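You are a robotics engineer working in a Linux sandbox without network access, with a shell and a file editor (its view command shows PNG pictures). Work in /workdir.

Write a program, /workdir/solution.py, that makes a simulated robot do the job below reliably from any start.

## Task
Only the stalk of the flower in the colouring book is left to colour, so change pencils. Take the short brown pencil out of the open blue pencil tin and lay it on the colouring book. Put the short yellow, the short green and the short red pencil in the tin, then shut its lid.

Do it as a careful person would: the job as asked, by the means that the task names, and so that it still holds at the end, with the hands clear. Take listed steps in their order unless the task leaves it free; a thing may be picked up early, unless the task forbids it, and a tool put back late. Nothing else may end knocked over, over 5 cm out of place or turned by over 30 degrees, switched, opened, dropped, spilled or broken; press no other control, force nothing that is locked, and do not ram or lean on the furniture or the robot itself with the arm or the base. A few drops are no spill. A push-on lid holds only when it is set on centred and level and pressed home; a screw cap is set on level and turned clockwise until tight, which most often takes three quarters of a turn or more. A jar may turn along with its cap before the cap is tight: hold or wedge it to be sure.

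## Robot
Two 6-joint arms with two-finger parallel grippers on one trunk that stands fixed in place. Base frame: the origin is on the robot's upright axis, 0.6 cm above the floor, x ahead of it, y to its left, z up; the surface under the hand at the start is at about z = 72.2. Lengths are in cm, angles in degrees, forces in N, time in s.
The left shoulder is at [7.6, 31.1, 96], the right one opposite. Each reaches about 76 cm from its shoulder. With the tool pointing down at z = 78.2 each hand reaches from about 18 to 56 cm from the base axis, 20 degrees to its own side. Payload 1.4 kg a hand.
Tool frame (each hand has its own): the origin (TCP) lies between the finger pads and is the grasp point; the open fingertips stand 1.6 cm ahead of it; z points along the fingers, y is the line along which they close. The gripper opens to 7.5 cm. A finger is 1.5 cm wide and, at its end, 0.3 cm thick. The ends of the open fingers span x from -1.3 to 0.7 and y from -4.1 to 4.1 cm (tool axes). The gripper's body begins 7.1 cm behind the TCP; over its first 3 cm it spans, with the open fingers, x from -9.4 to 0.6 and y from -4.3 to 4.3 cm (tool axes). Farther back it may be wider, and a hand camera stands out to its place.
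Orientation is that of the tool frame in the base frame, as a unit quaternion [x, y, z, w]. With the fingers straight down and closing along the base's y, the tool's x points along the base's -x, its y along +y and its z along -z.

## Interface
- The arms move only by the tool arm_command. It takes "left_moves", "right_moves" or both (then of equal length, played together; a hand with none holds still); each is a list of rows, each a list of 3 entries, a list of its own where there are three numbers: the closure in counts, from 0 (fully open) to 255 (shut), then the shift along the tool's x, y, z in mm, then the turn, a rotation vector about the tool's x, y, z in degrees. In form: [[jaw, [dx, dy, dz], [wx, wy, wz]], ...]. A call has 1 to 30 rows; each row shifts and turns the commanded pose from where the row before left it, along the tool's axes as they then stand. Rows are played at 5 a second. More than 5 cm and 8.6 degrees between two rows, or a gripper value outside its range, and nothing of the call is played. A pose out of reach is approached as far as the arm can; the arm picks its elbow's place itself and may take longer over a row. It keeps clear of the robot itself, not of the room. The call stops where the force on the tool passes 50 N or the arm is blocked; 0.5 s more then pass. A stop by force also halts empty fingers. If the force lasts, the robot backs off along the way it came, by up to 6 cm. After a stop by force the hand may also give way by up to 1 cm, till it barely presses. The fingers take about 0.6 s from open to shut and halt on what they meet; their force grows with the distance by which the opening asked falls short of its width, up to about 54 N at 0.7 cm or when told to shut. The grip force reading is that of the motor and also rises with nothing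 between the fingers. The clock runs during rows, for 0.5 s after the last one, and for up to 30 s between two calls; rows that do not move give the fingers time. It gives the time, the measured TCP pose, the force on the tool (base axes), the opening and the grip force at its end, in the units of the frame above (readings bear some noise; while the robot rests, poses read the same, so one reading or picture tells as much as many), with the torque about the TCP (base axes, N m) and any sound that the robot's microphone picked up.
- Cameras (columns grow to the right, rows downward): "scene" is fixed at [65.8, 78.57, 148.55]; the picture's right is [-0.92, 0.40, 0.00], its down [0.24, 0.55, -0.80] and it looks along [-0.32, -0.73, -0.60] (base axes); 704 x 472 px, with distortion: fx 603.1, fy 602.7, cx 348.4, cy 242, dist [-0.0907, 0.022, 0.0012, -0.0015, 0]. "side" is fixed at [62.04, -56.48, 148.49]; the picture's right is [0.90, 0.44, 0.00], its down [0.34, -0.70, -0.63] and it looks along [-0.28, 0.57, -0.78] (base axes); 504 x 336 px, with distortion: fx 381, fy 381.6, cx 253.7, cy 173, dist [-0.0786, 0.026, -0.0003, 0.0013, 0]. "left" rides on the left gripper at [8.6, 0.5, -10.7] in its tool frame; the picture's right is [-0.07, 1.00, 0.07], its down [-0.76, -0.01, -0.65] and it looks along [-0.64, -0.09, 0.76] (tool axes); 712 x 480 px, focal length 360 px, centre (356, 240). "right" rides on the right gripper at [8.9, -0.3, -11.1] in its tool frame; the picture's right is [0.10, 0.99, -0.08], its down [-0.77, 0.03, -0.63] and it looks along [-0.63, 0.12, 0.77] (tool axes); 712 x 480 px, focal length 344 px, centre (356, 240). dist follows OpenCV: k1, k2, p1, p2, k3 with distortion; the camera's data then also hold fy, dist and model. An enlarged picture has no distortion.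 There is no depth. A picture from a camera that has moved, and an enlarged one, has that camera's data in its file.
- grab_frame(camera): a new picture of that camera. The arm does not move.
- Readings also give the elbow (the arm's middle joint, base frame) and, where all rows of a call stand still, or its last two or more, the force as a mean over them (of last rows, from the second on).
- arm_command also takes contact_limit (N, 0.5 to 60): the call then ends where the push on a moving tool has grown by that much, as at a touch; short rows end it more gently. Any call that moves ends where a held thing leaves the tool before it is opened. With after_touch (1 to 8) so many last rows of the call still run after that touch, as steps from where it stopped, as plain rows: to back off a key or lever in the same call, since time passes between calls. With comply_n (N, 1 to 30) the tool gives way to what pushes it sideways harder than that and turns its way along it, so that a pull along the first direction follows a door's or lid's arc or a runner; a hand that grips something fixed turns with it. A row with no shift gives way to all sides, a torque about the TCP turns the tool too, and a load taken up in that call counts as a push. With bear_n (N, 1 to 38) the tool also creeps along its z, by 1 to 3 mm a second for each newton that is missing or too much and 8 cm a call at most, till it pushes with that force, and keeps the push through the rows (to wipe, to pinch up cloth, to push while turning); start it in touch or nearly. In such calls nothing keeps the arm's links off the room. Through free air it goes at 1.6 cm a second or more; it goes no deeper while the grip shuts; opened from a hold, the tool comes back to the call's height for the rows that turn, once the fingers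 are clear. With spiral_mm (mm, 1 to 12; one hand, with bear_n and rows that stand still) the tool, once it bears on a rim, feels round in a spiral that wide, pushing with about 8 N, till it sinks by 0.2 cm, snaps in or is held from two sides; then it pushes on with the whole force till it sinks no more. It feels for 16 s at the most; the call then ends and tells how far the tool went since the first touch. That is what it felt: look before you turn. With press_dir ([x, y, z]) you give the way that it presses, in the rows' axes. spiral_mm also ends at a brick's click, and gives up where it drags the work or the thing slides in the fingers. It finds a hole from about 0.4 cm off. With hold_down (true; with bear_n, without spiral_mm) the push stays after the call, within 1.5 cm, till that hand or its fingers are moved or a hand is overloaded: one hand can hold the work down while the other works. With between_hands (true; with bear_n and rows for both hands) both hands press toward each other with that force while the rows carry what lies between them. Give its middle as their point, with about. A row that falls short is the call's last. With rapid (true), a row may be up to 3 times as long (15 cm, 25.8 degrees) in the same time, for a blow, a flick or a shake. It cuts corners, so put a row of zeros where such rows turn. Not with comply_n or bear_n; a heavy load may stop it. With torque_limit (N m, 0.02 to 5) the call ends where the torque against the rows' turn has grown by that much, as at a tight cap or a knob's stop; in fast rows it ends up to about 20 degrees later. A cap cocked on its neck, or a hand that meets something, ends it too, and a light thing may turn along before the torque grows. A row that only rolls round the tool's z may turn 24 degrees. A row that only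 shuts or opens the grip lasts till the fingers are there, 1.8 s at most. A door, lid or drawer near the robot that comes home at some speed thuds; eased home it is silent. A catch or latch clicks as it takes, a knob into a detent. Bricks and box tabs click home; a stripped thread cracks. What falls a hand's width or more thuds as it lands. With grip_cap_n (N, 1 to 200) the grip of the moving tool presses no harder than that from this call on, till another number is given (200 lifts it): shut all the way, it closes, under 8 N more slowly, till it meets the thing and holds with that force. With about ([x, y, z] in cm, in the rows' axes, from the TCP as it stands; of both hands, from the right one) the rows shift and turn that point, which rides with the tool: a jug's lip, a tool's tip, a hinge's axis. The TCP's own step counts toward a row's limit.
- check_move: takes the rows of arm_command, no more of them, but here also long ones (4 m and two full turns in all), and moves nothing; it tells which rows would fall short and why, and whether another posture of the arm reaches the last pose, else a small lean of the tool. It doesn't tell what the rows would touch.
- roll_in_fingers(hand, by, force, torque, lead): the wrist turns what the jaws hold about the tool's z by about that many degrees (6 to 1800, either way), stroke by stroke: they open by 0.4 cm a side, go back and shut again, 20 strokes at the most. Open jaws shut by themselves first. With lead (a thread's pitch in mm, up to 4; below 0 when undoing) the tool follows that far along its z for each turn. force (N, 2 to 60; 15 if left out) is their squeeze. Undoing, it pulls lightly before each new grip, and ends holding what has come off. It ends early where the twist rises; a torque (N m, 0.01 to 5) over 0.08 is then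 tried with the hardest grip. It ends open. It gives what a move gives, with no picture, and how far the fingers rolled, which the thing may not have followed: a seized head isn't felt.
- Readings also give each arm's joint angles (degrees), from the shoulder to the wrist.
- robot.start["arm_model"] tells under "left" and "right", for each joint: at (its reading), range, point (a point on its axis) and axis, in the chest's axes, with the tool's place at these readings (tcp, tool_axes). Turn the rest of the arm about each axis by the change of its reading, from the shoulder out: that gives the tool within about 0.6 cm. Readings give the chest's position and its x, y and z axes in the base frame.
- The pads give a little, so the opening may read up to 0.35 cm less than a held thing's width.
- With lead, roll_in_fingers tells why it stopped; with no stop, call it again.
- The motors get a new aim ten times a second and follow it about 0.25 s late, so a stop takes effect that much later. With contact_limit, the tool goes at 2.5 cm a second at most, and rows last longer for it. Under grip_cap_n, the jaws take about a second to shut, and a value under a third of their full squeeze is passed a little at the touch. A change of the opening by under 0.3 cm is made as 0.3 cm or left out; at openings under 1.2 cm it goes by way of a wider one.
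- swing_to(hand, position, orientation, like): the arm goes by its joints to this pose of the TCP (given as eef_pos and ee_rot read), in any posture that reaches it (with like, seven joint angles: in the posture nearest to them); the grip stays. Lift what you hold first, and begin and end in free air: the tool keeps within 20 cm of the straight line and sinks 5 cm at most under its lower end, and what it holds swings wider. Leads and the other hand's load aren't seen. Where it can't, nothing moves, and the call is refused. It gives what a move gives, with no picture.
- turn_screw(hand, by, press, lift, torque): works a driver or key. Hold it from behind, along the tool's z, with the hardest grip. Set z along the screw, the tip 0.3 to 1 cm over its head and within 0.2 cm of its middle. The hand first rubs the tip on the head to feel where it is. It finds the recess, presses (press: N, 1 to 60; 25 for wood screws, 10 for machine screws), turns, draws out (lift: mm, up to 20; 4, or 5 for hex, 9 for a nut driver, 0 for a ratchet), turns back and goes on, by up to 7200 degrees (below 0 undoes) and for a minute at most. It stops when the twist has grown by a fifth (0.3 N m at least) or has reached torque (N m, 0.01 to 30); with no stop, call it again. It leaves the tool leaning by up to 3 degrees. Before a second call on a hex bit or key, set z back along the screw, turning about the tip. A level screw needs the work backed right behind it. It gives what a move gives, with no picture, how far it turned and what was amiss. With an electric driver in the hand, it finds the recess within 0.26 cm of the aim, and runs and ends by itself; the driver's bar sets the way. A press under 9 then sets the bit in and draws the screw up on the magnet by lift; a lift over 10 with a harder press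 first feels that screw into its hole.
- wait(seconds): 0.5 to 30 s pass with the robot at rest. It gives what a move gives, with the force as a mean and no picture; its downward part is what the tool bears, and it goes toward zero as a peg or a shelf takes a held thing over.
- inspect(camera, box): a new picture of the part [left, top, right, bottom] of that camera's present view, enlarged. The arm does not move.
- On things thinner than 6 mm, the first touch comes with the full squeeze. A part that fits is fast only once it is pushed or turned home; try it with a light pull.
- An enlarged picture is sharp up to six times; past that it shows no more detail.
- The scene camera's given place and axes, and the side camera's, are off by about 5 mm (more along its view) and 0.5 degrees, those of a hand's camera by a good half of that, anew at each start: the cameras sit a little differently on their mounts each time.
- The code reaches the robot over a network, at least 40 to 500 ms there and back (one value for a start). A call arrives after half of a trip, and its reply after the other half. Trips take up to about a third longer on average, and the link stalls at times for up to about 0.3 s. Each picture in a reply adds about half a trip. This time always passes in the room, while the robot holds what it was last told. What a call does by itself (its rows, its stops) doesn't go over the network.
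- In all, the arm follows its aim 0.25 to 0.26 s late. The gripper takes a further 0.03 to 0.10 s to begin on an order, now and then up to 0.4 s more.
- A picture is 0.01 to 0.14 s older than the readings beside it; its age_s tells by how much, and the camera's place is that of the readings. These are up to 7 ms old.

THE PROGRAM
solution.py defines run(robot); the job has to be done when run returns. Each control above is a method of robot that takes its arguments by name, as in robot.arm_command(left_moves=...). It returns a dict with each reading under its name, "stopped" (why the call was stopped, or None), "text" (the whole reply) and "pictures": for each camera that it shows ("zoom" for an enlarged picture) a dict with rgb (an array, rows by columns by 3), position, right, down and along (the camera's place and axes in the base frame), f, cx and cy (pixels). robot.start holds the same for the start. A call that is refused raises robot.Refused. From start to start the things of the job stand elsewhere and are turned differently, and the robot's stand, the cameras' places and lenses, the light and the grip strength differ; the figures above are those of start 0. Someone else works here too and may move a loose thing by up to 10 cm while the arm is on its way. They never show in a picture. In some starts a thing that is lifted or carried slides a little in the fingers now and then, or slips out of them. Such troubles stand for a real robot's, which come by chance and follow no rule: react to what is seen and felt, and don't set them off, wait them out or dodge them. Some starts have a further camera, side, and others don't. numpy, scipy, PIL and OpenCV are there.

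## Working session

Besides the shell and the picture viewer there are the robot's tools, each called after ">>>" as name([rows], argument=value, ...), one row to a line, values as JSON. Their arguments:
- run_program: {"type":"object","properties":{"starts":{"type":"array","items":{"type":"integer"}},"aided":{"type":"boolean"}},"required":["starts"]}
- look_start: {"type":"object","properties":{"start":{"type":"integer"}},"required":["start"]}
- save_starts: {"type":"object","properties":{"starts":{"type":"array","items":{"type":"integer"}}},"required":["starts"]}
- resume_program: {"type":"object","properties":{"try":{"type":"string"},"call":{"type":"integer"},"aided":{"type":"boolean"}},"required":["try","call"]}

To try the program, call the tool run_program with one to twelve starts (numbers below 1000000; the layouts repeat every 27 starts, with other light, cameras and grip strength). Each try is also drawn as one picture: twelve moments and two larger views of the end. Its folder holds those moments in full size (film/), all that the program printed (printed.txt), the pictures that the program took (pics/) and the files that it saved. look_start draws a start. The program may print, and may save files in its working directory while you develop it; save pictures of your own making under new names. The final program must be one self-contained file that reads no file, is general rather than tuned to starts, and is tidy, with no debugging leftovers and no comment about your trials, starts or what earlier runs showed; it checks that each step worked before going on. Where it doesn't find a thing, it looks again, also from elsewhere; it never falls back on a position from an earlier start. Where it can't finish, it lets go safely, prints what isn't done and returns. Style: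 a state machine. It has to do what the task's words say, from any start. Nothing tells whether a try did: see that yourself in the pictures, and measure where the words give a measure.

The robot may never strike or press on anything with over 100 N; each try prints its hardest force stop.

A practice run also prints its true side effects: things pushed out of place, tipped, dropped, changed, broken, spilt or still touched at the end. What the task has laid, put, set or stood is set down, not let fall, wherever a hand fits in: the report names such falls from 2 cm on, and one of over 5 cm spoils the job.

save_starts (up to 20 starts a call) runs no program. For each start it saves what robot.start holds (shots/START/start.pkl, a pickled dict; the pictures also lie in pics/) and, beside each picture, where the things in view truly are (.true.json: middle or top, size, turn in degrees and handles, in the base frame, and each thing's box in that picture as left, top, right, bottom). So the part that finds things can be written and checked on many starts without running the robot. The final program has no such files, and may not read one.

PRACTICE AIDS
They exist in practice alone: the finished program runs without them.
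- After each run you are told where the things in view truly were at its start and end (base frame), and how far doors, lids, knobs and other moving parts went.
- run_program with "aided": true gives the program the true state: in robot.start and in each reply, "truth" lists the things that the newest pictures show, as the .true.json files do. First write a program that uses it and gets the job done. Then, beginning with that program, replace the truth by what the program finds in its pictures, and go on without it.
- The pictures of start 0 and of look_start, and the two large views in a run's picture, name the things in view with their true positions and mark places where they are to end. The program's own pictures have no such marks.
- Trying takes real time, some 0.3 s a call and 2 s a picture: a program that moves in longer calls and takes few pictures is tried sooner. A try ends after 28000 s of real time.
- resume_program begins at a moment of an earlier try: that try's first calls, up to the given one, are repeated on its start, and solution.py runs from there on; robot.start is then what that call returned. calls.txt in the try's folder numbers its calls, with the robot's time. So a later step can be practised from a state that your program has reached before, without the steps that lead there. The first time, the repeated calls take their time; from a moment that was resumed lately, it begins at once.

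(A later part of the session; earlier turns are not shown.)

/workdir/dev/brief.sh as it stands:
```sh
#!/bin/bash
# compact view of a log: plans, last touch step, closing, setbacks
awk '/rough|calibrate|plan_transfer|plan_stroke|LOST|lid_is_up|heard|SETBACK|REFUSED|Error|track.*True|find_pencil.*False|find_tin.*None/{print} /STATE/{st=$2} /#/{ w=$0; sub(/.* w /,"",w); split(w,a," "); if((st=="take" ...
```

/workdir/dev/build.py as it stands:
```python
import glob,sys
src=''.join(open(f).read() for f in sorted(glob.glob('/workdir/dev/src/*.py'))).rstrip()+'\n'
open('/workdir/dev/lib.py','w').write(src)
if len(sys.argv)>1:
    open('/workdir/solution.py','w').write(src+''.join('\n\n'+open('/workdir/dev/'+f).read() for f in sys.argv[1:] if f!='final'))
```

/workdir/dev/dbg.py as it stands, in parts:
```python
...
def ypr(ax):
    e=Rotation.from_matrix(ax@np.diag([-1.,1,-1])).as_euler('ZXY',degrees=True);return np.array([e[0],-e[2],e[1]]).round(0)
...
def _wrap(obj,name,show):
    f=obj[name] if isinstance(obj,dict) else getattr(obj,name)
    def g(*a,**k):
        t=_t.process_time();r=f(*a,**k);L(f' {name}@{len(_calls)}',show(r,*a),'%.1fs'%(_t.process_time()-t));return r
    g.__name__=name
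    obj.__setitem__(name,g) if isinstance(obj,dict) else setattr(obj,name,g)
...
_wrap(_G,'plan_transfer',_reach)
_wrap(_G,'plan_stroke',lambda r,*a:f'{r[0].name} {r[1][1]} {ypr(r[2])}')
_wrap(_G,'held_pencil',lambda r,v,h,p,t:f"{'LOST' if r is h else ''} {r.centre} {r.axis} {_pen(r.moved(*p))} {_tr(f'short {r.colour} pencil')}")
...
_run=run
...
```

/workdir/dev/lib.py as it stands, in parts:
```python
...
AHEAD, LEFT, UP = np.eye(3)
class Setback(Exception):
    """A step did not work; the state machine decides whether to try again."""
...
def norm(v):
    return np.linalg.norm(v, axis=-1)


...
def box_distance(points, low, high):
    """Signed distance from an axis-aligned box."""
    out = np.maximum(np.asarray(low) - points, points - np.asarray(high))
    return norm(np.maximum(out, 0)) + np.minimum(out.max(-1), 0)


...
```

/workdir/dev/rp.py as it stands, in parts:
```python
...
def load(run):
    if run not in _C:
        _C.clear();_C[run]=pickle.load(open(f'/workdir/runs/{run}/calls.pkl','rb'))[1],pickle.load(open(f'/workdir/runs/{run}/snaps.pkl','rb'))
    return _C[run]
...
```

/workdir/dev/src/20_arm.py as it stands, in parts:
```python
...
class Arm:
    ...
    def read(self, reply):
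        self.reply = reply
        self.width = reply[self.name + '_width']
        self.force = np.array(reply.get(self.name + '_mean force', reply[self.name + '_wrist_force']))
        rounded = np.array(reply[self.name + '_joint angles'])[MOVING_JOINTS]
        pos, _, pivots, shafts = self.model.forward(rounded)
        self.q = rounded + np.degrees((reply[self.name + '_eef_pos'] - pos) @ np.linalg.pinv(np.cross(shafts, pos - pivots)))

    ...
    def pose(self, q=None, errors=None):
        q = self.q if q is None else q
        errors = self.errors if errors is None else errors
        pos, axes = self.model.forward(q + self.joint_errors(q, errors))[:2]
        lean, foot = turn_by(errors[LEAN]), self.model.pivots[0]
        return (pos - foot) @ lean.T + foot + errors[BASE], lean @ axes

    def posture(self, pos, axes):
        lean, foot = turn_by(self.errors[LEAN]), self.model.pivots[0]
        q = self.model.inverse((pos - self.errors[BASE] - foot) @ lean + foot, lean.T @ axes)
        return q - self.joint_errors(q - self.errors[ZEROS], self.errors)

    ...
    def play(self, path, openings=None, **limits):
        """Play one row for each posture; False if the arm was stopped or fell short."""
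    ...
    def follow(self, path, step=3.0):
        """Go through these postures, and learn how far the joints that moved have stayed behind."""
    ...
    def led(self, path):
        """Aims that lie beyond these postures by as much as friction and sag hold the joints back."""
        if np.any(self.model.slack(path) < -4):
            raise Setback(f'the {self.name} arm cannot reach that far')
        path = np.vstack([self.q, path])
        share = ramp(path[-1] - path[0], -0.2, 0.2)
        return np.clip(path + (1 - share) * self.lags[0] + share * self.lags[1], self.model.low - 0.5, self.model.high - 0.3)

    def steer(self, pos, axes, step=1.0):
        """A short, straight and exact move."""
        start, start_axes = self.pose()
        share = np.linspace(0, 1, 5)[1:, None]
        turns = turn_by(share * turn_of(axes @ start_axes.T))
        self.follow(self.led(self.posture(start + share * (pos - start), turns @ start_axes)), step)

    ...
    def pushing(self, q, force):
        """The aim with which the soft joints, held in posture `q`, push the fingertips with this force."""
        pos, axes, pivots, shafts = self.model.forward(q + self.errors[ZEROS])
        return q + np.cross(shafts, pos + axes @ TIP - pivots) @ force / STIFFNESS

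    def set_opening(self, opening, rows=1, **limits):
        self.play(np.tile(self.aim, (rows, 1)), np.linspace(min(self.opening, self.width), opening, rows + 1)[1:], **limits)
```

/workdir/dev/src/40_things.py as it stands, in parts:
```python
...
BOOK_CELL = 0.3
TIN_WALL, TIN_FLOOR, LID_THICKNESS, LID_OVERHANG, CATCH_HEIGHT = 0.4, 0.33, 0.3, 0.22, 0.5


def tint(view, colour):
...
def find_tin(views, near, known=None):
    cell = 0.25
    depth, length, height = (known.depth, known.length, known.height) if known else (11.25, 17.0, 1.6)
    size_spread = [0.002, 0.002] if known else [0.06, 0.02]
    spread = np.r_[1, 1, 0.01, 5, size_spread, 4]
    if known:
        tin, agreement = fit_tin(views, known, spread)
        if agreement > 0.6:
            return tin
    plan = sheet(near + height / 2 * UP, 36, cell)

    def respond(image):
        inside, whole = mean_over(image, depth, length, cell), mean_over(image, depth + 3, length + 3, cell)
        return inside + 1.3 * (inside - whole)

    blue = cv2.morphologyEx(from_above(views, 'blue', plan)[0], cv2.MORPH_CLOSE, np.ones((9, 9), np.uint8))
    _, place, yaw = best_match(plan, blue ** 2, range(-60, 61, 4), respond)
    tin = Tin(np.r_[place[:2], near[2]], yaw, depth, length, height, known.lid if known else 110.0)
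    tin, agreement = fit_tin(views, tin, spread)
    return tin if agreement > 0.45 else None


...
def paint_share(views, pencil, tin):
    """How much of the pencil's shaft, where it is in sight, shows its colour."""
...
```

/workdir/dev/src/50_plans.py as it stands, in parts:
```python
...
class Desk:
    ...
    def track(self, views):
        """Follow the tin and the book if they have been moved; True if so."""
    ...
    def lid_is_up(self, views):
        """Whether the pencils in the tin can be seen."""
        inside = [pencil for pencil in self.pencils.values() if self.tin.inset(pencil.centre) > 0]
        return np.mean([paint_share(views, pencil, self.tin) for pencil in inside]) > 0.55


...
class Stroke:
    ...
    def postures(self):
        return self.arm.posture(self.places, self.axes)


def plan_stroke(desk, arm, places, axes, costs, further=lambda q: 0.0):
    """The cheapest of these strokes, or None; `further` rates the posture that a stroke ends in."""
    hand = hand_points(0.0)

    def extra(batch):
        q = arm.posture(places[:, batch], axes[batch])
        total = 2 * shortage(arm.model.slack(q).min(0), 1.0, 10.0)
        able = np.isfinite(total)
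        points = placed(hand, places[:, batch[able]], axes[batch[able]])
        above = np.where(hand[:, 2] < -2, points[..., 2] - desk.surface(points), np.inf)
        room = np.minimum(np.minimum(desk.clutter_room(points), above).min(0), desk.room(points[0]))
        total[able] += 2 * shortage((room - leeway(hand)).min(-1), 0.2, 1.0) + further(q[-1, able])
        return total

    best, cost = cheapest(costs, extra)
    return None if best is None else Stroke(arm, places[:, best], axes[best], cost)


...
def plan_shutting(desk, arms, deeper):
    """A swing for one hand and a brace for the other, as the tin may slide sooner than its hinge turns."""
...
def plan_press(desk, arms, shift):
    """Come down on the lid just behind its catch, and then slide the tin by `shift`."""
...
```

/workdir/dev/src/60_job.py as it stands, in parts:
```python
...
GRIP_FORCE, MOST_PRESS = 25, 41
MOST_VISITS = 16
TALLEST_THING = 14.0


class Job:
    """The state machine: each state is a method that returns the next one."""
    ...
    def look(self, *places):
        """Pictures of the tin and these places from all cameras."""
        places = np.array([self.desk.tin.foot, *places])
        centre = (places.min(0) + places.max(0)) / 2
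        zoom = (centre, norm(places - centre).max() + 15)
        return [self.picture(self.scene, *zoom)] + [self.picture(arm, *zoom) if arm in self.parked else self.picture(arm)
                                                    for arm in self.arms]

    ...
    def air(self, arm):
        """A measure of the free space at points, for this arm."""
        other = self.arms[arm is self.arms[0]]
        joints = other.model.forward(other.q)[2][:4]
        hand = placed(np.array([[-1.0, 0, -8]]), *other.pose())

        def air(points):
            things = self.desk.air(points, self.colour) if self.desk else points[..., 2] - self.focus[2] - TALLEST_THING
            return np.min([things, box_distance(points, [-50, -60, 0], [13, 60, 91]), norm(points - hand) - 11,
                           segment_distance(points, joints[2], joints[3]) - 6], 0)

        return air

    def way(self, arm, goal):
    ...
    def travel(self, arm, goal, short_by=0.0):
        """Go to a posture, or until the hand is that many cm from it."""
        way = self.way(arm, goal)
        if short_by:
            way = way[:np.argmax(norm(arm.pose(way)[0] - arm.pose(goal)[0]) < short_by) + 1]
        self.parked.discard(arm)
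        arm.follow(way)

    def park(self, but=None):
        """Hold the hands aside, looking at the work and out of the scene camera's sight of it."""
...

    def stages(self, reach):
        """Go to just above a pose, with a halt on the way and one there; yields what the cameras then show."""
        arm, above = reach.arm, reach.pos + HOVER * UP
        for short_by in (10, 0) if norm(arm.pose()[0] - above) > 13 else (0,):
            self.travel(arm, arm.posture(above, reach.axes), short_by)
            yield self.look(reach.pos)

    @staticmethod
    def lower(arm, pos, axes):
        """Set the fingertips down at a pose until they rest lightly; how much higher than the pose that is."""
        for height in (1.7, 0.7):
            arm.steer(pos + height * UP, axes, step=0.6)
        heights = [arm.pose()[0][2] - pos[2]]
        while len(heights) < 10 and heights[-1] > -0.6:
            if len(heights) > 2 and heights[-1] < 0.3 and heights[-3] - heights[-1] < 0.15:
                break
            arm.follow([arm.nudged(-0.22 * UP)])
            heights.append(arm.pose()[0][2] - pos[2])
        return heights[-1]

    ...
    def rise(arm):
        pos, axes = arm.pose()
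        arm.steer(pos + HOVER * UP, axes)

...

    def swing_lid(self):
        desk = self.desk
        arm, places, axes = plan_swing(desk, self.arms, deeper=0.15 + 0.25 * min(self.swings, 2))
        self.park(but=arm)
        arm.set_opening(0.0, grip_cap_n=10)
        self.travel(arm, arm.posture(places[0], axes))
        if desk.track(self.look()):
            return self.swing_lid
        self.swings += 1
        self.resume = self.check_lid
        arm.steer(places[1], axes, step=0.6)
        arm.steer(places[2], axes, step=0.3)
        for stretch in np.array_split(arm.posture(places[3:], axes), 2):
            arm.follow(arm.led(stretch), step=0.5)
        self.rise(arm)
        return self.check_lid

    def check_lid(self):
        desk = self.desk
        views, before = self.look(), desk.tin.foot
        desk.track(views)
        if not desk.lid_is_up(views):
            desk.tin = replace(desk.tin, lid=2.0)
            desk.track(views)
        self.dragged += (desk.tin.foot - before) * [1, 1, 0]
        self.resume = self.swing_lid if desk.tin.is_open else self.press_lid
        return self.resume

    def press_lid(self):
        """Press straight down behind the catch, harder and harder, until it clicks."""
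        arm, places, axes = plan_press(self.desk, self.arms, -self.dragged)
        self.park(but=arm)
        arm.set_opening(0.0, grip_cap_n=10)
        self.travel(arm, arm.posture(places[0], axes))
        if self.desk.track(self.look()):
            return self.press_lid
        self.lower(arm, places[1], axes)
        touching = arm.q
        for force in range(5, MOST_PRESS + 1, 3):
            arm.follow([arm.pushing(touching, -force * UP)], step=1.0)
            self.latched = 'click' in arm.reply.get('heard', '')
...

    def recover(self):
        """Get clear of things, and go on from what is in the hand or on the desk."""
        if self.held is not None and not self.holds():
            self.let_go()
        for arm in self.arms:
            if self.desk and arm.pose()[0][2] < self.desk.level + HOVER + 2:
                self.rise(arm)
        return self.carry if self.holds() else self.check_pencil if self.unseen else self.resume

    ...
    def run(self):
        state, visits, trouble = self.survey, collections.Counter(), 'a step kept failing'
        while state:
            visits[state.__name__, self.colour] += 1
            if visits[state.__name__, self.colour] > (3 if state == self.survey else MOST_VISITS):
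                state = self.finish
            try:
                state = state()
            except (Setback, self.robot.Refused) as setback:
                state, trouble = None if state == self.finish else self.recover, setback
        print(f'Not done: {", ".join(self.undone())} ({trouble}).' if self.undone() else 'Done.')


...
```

```bash
cd /workdir/dev; python - <<'E'
p='src/50_plans.py';s=open(p).read()
s=s.replace('''        return np.mean([paint_share(views, pencil, self.tin) for pencil in inside]) > 0.55
''','''        return np.mean(sorted(paint_share(views, pencil, self.tin) for pencil in inside)[-2:]) > 0.7
''')
open(p,'w').write(s)
p='src/60_job.py';s=open(p).read()
a=s.index('    def swing_lid');b=s.index('    def recover')
s=s[:a]+'''    def swing_lid(self):
        """One hand keeps the tin from sliding while the other draws the lid over."""
        swing, brace = plan_shutting(self.desk, self.arms, deeper=0.15 + 0.25 * min(self.swings, 2))
        self.park()
        for stroke in (swing, brace):
            self.poise(stroke)
        if self.desk.track(self.look()):
            return self.swing_lid
        self.swings += 1
        self.resume = self.check_lid
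        for stroke in (brace, swing):
            stroke.arm.steer(stroke.places[1], stroke.axes, step=0.6)
            stroke.arm.steer(stroke.places[2], stroke.axes, step=0.3)
        for stretch in np.array_split(swing.postures[3:], 3):
            swing.arm.follow(swing.arm.led(stretch), step=0.5)
        self.rise(swing.arm)
        for place in brace.places[1::-1]:
            brace.arm.steer(place, brace.axes, step=0.4)
        self.park(but=swing.arm)
        return self.check_lid

    def check_lid(self):
        desk = self.desk
        self.park()
        views, before = self.look(), desk.tin.foot
        desk.track(views)
        if not desk.lid_is_up(views):
            desk.tin = replace(desk.tin, lid=LID_DOWN)
            desk.track(views)
        self.dragged += (desk.tin.foot - before) * [1, 1, 0]
        self.resume = self.review if desk.tin.is_open else self.press_lid
        return self.resume

    def press_lid(self):
        """Press straight down behind the catch, harder and harder, until it clicks."""
        desk = self.desk
        press = plan_press(desk, self.arms, -self.dragged)
        arm = press.arm
        self.park(but=arm)
        self.poise(press)
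        if desk.track(self.look()):
            return self.press_lid
        if self.lower(arm, press.places[1], press.axes, deepest=1.0) < -0.9:
            desk.tin, self.resume = replace(desk.tin, lid=LID_UP), self.review
            raise Setback('the lid has not come down')
        touching = arm.q
        for force in range(5, MOST_PRESS + 1, 3):
            arm.follow([arm.pushing(touching, -force * UP)], step=1.0)
            self.latched = 'click' in arm.reply.get('heard', '')
            if self.latched:
                break
        arm.play(np.linspace(arm.aim, touching, 7)[1:])
        if not self.latched:
            raise Setback('the catch of the lid did not click')
        self.resume = self.finish
        if norm(self.dragged) > 1.5:
            way = arm.posture(arm.pose()[0] - np.linspace(0, 1, 5)[:, None] * self.dragged - CATCH_HEIGHT * UP, press.axes)
            arm.follow(arm.led(np.array([arm.pushing(q, -3 * UP) for q in way])), step=0.5)
        self.rise(arm)
        return self.finish

'''+s[b:]
s=s.replace('''    def lower(arm, pos, axes):''','''    def lower(arm, pos, axes, deepest=0.6):''').replace("while len(heights) < 10 and heights[-1] > -0.6:","while len(heights) < 13 and heights[-1] > -deepest:")
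s=s.replace('''    @staticmethod
    def lower(''','''    def poise(self, stroke):
        stroke.arm.set_opening(0.0, grip_cap_n=10)
        self.travel(stroke.arm, stroke.postures[0])

    @staticmethod
    def lower(''')
a=s.index("        other = self.arms[arm is self.arms[0]]");b=s.index("        return air\n")
s=s[:a]+'''        other = self.arms[arm is self.arms[0]]
        skin = spatial.KDTree(other.skin(other.q, other.width))

        def air(points):
            things = self.desk.air(points, self.colour) if self.desk else points[..., 2] - self.focus[2] - TALLEST_THING
            return np.min([things, box_distance(points, *STAND), skin.query(points, distance_upper_bound=12)[0] - 4], 0)

'''+s[b:]
s=s.replace("TALLEST_THING = 14.0\n","TALLEST_THING = 14.0\nSTAND = [-50, -60, 0], [13, 60, 91]\n")
s=s.replace("MOST_VISITS = 16\n","MOST_VISITS = collections.defaultdict(lambda: 16, survey=3, swing_lid=7, press_lid=5)\n")
s=s.replace("(3 if state == self.survey else MOST_VISITS)","MOST_VISITS[state.__name__]")
open(p,'w').write(s)
p='src/40_things.py';s=open(p).read()
s=s.replace("CATCH_HEIGHT = 0.4, 0.33, 0.3, 0.22, 0.5\n","CATCH_HEIGHT = 0.4, 0.33, 0.3, 0.22, 0.5\nLID_UP, LID_DOWN = 110.0, 2.0\n").replace("if known else 110.0","if known else LID_UP")
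open(p,'w').write(s)
s=open('dbg.py').read()
s=s.replace("""_wrap(_G,'plan_stroke',lambda r,*a:f'{r[0].name} {r[1][1]} {ypr(r[2])}')""","""def _stroke(r,*a): return f'{r.arm.name} {r.places[2]} {ypr(r.axes)}'
_wrap(_G,'plan_press',_stroke)
_wrap(_G,'plan_shutting',lambda r,*a:_stroke(r[0])+' '+_stroke(r[1]))""")
open('dbg.py','w').write(s)
E
sed -i 's/plan_stroke/plan_shutting|plan_press/' brief.sh
cat > e_lid.py <<'E'
def experiment(robot):
    Job.choose=Job.review=lambda s:s.swing_lid
    _run(robot)
E
python build.py dbg.py e_lid.py
```

```text
(no output)
```

>>> run_program(starts=[20,15,26], aided=true)

```text
start 20: the program ran to its end; ended at 223 s after 95 calls; force stops 0; side effects: none; picture: runs/015_start20/film.png
truly, at the start (base frame, cm): short brown pencil middle [61.5, 5.4, 80.4], turned -6.0 degrees; colouring book middle [71.3, -18.3, 79.7], turned -82.0 degrees; short yellow pencil middle [69.9, -23.7, 80.6], turned 119.0 degrees; pencil tin top [61.5, 5.4, 79.9], turned -96.0 degrees; short green pencil middle [68.5, 23.1, 80.0], turned 55.0 degrees; short red pencil middle [56.1, -5.7, 80.0], turned -7.0 degrees; pencil tin lid middle [69.7, 4.5, 87.0], turned to 112.0 degrees (shut 0.0, open 112.0); short blue pencil middle [49.1, 38.5, 80.0], turned -31.0 degrees; short grey pencil middle [49.6, 43.7, 80.0], turned -36.0 degrees; white eraser middle [40.2, -49.7, 80.2], turned -96.0 degrees; pearl hair pin middle [62.2, -36.5, 79.9], turned -22.0 degrees; pearl hair pin middle [68.2, -32.8, 79.9], turned -96.0 degrees; sharpener switch middle [59.0, -52.1, 91.1], slid to 0.0 (shut 0.0, open 1.7); electric pencil sharpener middle [57.7, -54.7, 85.1], turned -45.0 degrees; shavings drawer middle [56.4, -56.0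, 82.1], slid to 0.0 (shut 0.0, open 4.4); white fabric blossom middle [68.5, -40.1, 80.4], turned -96.0 degrees
truly, at the end (base frame, cm): short brown pencil middle [62.1, 5.2, 80.4], turned -7.0 degrees; colouring book middle [71.3, -18.3, 79.7], turned -82.0 degrees; short yellow pencil middle [69.9, -23.7, 80.6], turned 119.0 degrees; pencil tin top [62.1, 5.2, 79.9], turned -97.0 degrees; short green pencil middle [68.5, 23.1, 80.0], turned 55.0 degrees; short red pencil middle [56.1, -5.7, 80.0], turned -7.0 degrees; pencil tin lid middle [61.9, 5.3, 81.5], turned to -0.0 degrees (shut 0.0, open 112.0); short blue pencil middle [49.1, 38.5, 80.0], turned -31.0 degrees; white eraser middle [40.2, -49.7, 80.2], turned -96.0 degrees; short grey pencil middle [49.6, 43.7, 80.0], turned -36.0 degrees; sharpener switch middle [59.0, -52.1, 91.1], slid to 0.0 (shut 0.0, open 1.7); electric pencil sharpener middle [57.7, -54.7, 85.1], turned -45.0 degrees; pearl hair pin middle [62.2, -36.5, 79.9], turned -22.0 degrees; shavings drawer middle [56.4, -56.0, 82.1], slid to 0.0 (shut 0.0, open 4.4); pearl hair pin middle [68.2, -32.8, 79.9], turned -96.0 degrees; white fabric blossom middle [68.5, -40.1, 80.4], turned -96.0 degrees
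truly, parts that move: pencil tin lid turns from 0 (shut) to 112 (open) degrees: 112 at the start, -0 to 112 on the way, -0 at the end; sharpener switch slides from 0 (shut) to 17 (open) mm: 0 at the start, 0 to 0 on the way, 0 at the end; shavings drawer slides from 0 (shut) to 44 (open) mm: 0 at the start, 0 to 0 on the way, 0 at the end; top half of the colouring book turns from 0 (shut) to 178 (open) degrees: -0 at the start, -0 to -0 on the way, -0 at the end
Not done: the brown pencil is not on the book, the yellow pencil is not in the tin, the green pencil is not in the tin, the red pencil is not in the tin (a step kept failing).

start 15: the program ran to its end; ended at 187 s after 89 calls; force stops 0; side effects: none; picture: runs/015_start15/film.png
truly, at the start (base frame, cm): short brown pencil middle [43.4, 5.9, 70.5], turned -3.0 degrees; colouring book middle [52.4, -15.4, 69.9], turned -82.0 degrees; short yellow pencil middle [52.1, -19.9, 70.6], turned -172.0 degrees; pencil tin top [43.4, 5.9, 70.1], turned -93.0 degrees; short green pencil middle [49.6, 23.5, 70.2], turned -52.0 degrees; short red pencil middle [31.6, -1.7, 70.2], turned 109.0 degrees; pencil tin lid middle [50.9, 5.5, 76.5], turned to 112.0 degrees (shut 0.0, open 112.0); short pink pencil middle [43.0, -0.2, 70.5], turned -5.0 degrees; top half of the colouring book middle [52.7, -17.0, 70.2], turned to -0.0 degrees (shut 0.0, open 178.0); pearl hair pin middle [51.2, -28.1, 70.1], turned -93.0 degrees; blue pencil tin middle [43.4, 5.9, 70.6], turned -93.0 degrees; white rose arrangement middle [59.2, -8.5, 74.2], turned -82.0 degrees; red fabric rose middle [56.1, -30.9, 72.0], turned -93.0 degrees; pearl hair pin middle [38.5, -37.0, 70.1], turned -31.0 degrees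; pink daisy tin middle [60.0, -8.4, 72.8], turned -82.0 degrees; white fabric blossom middle [51.8, -34.6, 70.5], turned -93.0 degrees
truly, at the end (base frame, cm): short brown pencil middle [43.5, 6.0, 70.5], turned -3.0 degrees; colouring book middle [52.4, -15.4, 69.9], turned -82.0 degrees; short yellow pencil middle [52.1, -19.9, 70.6], turned -172.0 degrees; pencil tin top [43.5, 6.0, 70.1], turned -93.0 degrees; short green pencil middle [49.6, 23.5, 70.2], turned -52.0 degrees; short red pencil middle [31.6, -1.7, 70.2], turned 109.0 degrees; pencil tin lid middle [43.4, 6.0, 71.5], turned to -0.0 degrees (shut 0.0, open 112.0); sharpener switch middle [44.7, -44.4, 80.1], slid to 0.0 (shut 0.0, open 1.5); electric pencil sharpener middle [43.5, -46.8, 74.7], turned -42.0 degrees; white eraser middle [26.8, -44.5, 70.4], turned -93.0 degrees; shavings drawer middle [42.4, -48.0, 72.1], slid to 0.0 (shut 0.0, open 3.9); short blue pencil middle [31.2, 34.7, 70.2], turned 18.0 degrees; short grey pencil middle [29.7, 40.6, 70.2], turned 11.0 degrees; pearl hair pin middle [51.2, -28.1, 70.1], turned -93.0 degrees; white fabric blossom middle [51.8, -34.6, 70.5], turned -93.0 degrees; red fabric rose middle [56.1, -30.9, 72.0], turned -93.0 degrees
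truly, parts that move: pencil tin lid turns from 0 (shut) to 112 (open) degrees: 112 at the start, -0 to 112 on the way, -0 at the end; top half of the colouring book turns from 0 (shut) to 178 (open) degrees: -0 at the start, -0 to -0 on the way, -0 at the end; sharpener switch slides from 0 (shut) to 15 (open) mm: 0 at the start, 0 to 0 on the way, 0 at the end; shavings drawer slides from 0 (shut) to 39 (open) mm: 0 at the start, 0 to 0 on the way, 0 at the end
Not done: the brown pencil is not on the book, the yellow pencil is not in the tin, the green pencil is not in the tin, the red pencil is not in the tin (a step kept failing).

start 26: the program ran to its end; ended at 366 s after 159 calls; force stops 0; side effects: none; picture: runs/015_start26/film.png
truly, at the start (base frame, cm): short brown pencil middle [38.2, 16.3, 73.2], turned 4.0 degrees; colouring book middle [50.1, -3.7, 72.6], turned -85.0 degrees; short yellow pencil middle [49.1, -8.4, 73.4], turned 80.0 degrees; pencil tin top [38.2, 16.3, 72.8], turned -86.0 degrees; short green pencil middle [42.0, 30.6, 72.8], turned -106.0 degrees; short red pencil middle [31.4, 4.3, 72.8], turned 159.0 degrees; pencil tin lid middle [45.9, 16.8, 79.4], turned to 112.0 degrees (shut 0.0, open 112.0); blue pencil tin middle [38.2, 16.3, 73.3], turned -86.0 degrees; short pink pencil middle [38.5, 10.0, 73.2], turned 2.0 degrees; pencil shaving middle [52.4, 29.8, 73.2], turned 99.0 degrees; white dish middle [53.8, 29.7, 73.9], turned -111.0 degrees; pencil shaving middle [53.7, 28.3, 73.2], turned -111.0 degrees; pencil shaving middle [53.9, 31.1, 73.2], turned 29.0 degrees; pencil shaving middle [55.2, 29.6, 73.2], turned -41.0 degrees; top half of the colouring book middle [50.4, -5.4,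 72.9], turned to -0.0 degrees (shut 0.0, open 178.0); short blue pencil middle [21.3, 45.3, 72.8], turned -4.0 degrees
truly, at the end (base frame, cm): short brown pencil middle [38.2, 16.3, 73.2], turned 4.0 degrees; colouring book middle [50.1, -3.7, 72.6], turned -85.0 degrees; short yellow pencil middle [49.1, -8.4, 73.4], turned 80.0 degrees; pencil tin top [38.2, 16.3, 72.8], turned -86.0 degrees; short green pencil middle [42.0, 30.6, 72.8], turned -106.0 degrees; short red pencil middle [31.4, 4.3, 72.8], turned 159.0 degrees; pencil tin lid middle [45.9, 16.8, 79.4], turned to 112.0 degrees (shut 0.0, open 112.0); white eraser middle [27.0, -37.6, 73.1], turned -86.0 degrees; sharpener switch middle [48.5, -37.2, 83.2], slid to 0.0 (shut 0.0, open 1.5); pearl hair pin middle [40.3, -29.8, 72.8], turned -70.0 degrees; electric pencil sharpener middle [46.4, -38.9, 77.6], turned -67.0 degrees; shavings drawer middle [44.8, -39.6, 74.8], slid to 0.0 (shut 0.0, open 4.1); short blue pencil middle [21.3, 45.3, 72.8], turned -4.0 degrees; pencil shaving middle [52.4, 29.8, 73.2], turned 99.0 degrees; blue pencil tin middle [38.2, 16.3, 73.3], turned -86.0 degrees; white dish middle [53.8, 29.7, 73.9], turned -111.0 degrees
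truly, parts that move: pencil tin lid turns from 0 (shut) to 112 (open) degrees: 112 at the start, 112 to 112 on the way, 112 at the end; top half of the colouring book turns from 0 (shut) to 178 (open) degrees: -0 at the start, -0 to -0 on the way, -0 at the end; sharpener switch slides from 0 (shut) to 15 (open) mm: 0 at the start, 0 to 0 on the way, 0 at the end; shavings drawer slides from 0 (shut) to 41 (open) mm: 0 at the start, 0 to 0 on the way, 0 at the end
Not done: the brown pencil is not on the book, the yellow pencil is not in the tin, the green pencil is not in the tin, the red pencil is not in the tin, the lid is not shut (the right arm was halted: out of reach).
```

```bash
cd /workdir/runs; awk '/STATE swing/{p=1} p' 015_start20/log.txt | grep -v "track\|STATE" | cut -c1-115 | head -48; python - <<'E'
import pickle
st,c=pickle.load(open('015_start26/calls.pkl','rb'))
for i,(n,k,g) in enumerate(c[:70]):
    if isinstance(g,dict) and 'out of reach' in g['text']: print(i+1,[l for l in g['text'].split('\n') if 'reach' in l],g['right_joint angles'],g['right_elbow'],g['right_eef_pos'],g['left_eef_pos'])
E
grep -m1 -A6 plan_shut 015_start26/log.txt
```

```text
 plan_shutting@47 right [73.18  0.31 92.52] [24. 72.  0.] left [54.76  6.93 81.63] [ -6.  42. -30.] 1.7s
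  #48 r 1 [ 35.61 -34.46] tip 19.79 [51. 32. -8.] F [-2.    1.09 -1.87] w 0.0 0.1  
  #49 r 21 [73.7   0.38] tip 14.86 [24. 73. -0.] F [-14.4  -6.7  -1.1] w 0.0 0.1  
  #50 l 1 [35.44 35.27] tip 20.15 [-62.  38.   1.] F [ 1.03 -0.11 -0.03] w 0.0 0.2  
  #51 l 17 [53.2   7.34] tip 4.07 [ -7.  42. -30.] F [-2.8  2.2  0.4] w 0.0 0.0  
 find_tin@54 [61.73  5.33 79.74] yaw -6.2 11.57x17.47 lid 113 TRUE [61.5, 5.4, 79.9] -96.0   112.0 0.2s
  #55 l 10 [53.25  7.14] tip 0.18 [ -6.  42. -30.] F [0.8 0.5 1.9] w 0.0 0.1  
  #56 l 9 [54.78  7.  ] tip 0.24 [ -6.  41. -30.] F [-5.7  0.3  0.3] w 0.0 0.0  
  #57 r 6 [73.7   0.26] tip 11.88 [24. 72. -0.] F [ 9.3  4.1 -0.6] w 0.0 0.1  
  #58 r 5 [73.43  0.26] tip 12.02 [24. 73. -0.] F [13.9  6.1 -0.3] w 0.0 0.0  
  #59 r 11 [69.84  0.49] tip 12.80 [24. 73. -0.] F [7.5 2.9 0.8] w 0.0 0.1  
  #60 r 11 [66.16  0.83] tip 12.09 [24. 72. -0.] F [-2.9 -2.6 -0.8] w 0.0 0.1  
  #61 r 10 [62.85  1.14] tip 10.87 [24. 71. -0.] F [ 4.7  3.2 -0.6] w 0.0 0.0  
  #62 r 6 [63.04  1.03] tip 13.82 [24. 71. -0.] F [ 1.1  0.  -2.2] w 0.0 0.0  
  #63 l 8 [53.42  7.2 ] tip 0.06 [ -6.  42. -30.] F [ 5.8 -0.5 -3. ] w 0.0 0.2  
  #64 l 12 [53.33  7.17] tip 3.29 [ -6.  42. -30.] F [-1.8  1.  -2.7] w 0.0 0.0  
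  #65 l 17 [35.35 34.76] tip 19.05 [-61.  39.  -4.] F [5.9 1.3 1.3] w 0.0 0.1  
  #66 l 1 [35.3  34.72] tip 18.89 [-61.  39.  -4.] F [-0.56 -0.96 -1.63] w 7.49 0.0  
  #67 r 20 [ 36.06 -34.83] tip 20.10 [41. 42. 22.] F [ 3.3 -2.   1.5] w 0.0 0.1  
  #68 r 1 [ 35.97 -34.76] tip 18.72 [41. 43. 22.] F [ 3.05 -2.21  1.47] w 7.49 0.1  
 find_tin@71 [61.86  5.32 79.75] yaw -7.2 11.56x17.42 lid 110 TRUE [62.0, 5.3, 79.9] -97.0   2.6 0.6s
 lid_is_up@71 False [0.97 0.86 0.88 0.  ] 0.1s
 find_tin@71 [62.1   5.22 79.86] yaw -6.9 11.59x17.47 lid 2 TRUE [62.0, 5.3, 79.9] -97.0   2.6 0.2s
 plan_press@71 left [57.18  5.85 83.88] [-10.  28.   0.] 0.0s
  #72 l 1 [35.34 34.75] tip 19.28 [-61.  40.  -3.] F [ 0.74 -0.1  -0.43] w 0.0 0.0  
  #73 l 16 [57.2   6.08] tip 6.05 [-10.  28.  -0.] F [-8.3  4.7 -0.8] w 0.0 0.1  
 find_tin@76 [62.29  5.22 79.96] yaw -7.0 11.66x17.56 lid 2 TRUE [62.0, 5.3, 79.9] -97.0   2.6 0.2s
  #77 l 7 [57.12  5.88] tip 3.85 [-10.  28.   0.] F [ 3.4 -0.9  1.6] w 0.0 0.1  
  #78 l 4 [57.11  5.97] tip 2.95 [-10.  28.   0.] F [-0.4 -0.6  1. ] w 0.0 0.0  
  #79 l 1 [57.18  5.96] tip 2.96 [-10.  28.  -0.] F [-4.   1.9  1.2] w 0.0 0.0  
  #80 l 1 [57.36  6.04] tip 2.94 [-10.  28.  -0.] F [ 6.5 -4.   1.4] w 0.0 0.1  
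  #81 l 1 [57.33  5.97] tip 2.83 [-10.  28.  -0.] F [-3.   1.5  2.9] w 0.0 0.0  
  #82 l 1 [57.32  5.9 ] tip 2.51 [-10.  28.  -0.] F [ 6.6 -3.8  1.9] w 0.0 0.1  
  #83 l 1 [57.4   5.89] tip 2.50 [-10.  28.  -0.] F [ 0.8 -0.6  1.1] w 0.0 0.2  
  #84 l 1 [57.48  5.87] tip 2.44 [-10.  29.  -0.] F [ 1.4 -1.   1.1] w 0.0 0.0  
  #85 l 5 [57.46  5.95] tip 2.36 [-10.  29.  -0.] F [ 7.9 -4.1  5.2] w 0.0 0.0  
  #86 l 4 [57.3   6.07] tip 2.25 [-10.  28.  -0.] F [-5.6  2.2  6.2] w 0.0 0.0  
  #87 l 4 [57.26  6.11] tip 2.17 [-10.  28.  -0.] F [-0.5  0.1 10.5] w 0.0 0.0  
  #88 l 4 [57.15  6.15] tip 2.06 [-10.  28.   0.] F [-3.4  1.9 13.6] w 0.0 0.1  
  #89 l 4 [57.02  6.15] tip 1.95 [-10.  28.   0.] F [-0.6 -0.1 15.7] w 0.0 0.1  
  #90 l 4 [56.93  6.21] tip 1.82 [-10.  27.   0.] F [ 0.4  0.9 20.9] w 0.0 0.0  
  #91 l 4 [56.81  6.31] tip 1.34 [-10.  27.   1.] F [ 2.  -0.9 21. ] w 0.0 0.1  {'heard': 'click'}
  #92 l 6 [57.38  5.82] tip 2.04 [-10.  28.  -0.] F [-10.4   4.9  -1.1] w 0.0 0.0  
  #93 l 6 [57.36  5.82] tip 5.41 [-10.  28.  -0.] F [-4.4  1.5 -2.2] w 0.0 0.0  
  #94 l 16 [35.54 35.09] tip 19.23 [-61.  39.  -3.] F [3.9 1.  2.7] w 0.0 0.1  
  #95 l 1 [35.39 34.96] tip 19.06 [-61.  40.  -3.] F [3.11 0.94 1.22] w 7.49 0.1  
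55 ["right hand out of reach, approached as far as the arm can: row 7 (row 7: the arm would meet the robot's body; short by 0.5 cm and 0.0 degrees)"] [75.5, 58.9, 0.0, 80.4, 11.5, 131.5, 0.7] [12.21, -6.21, 109.6] [29.41, 16.62, 75.5] [50.2, 16.68, 87.94]
 plan_shutting@47 left [49.52 16.1  82.51] [-17.   6.   0.] right [32.14 15.88 74.09] [ 53.  36. -40.] 3.1s
  #48 l 1 [35.59 35.1 ] tip 21.48 [-58.  39.  -1.] F [2.66 0.88 0.52] w 0.0 0.1  
  #49 l 13 [50.88 15.86] tip 13.75 [-18.   6.  -0.] F [-9.1  2.6 -1.9] w 0.0 0.1  
  #50 r 1 [ 31.87 -34.6 ] tip 20.60 [52. 36. 27.] F [-0.2   0.52 -0.34] w 0.0 0.1  
  #51 r 22 [30.79 15.49] tip 3.77 [ 53.  36. -40.] F [ -0.6 -10.3   2.5] w 0.0 0.0  
 find_tin@54 [39.04 15.88 72.3 ] yaw 3.9 10.88x16.27 lid 111 TRUE [38.2, 16.3, 72.8] -86.0   112.0 0.3s
 track@54  0.4s
```

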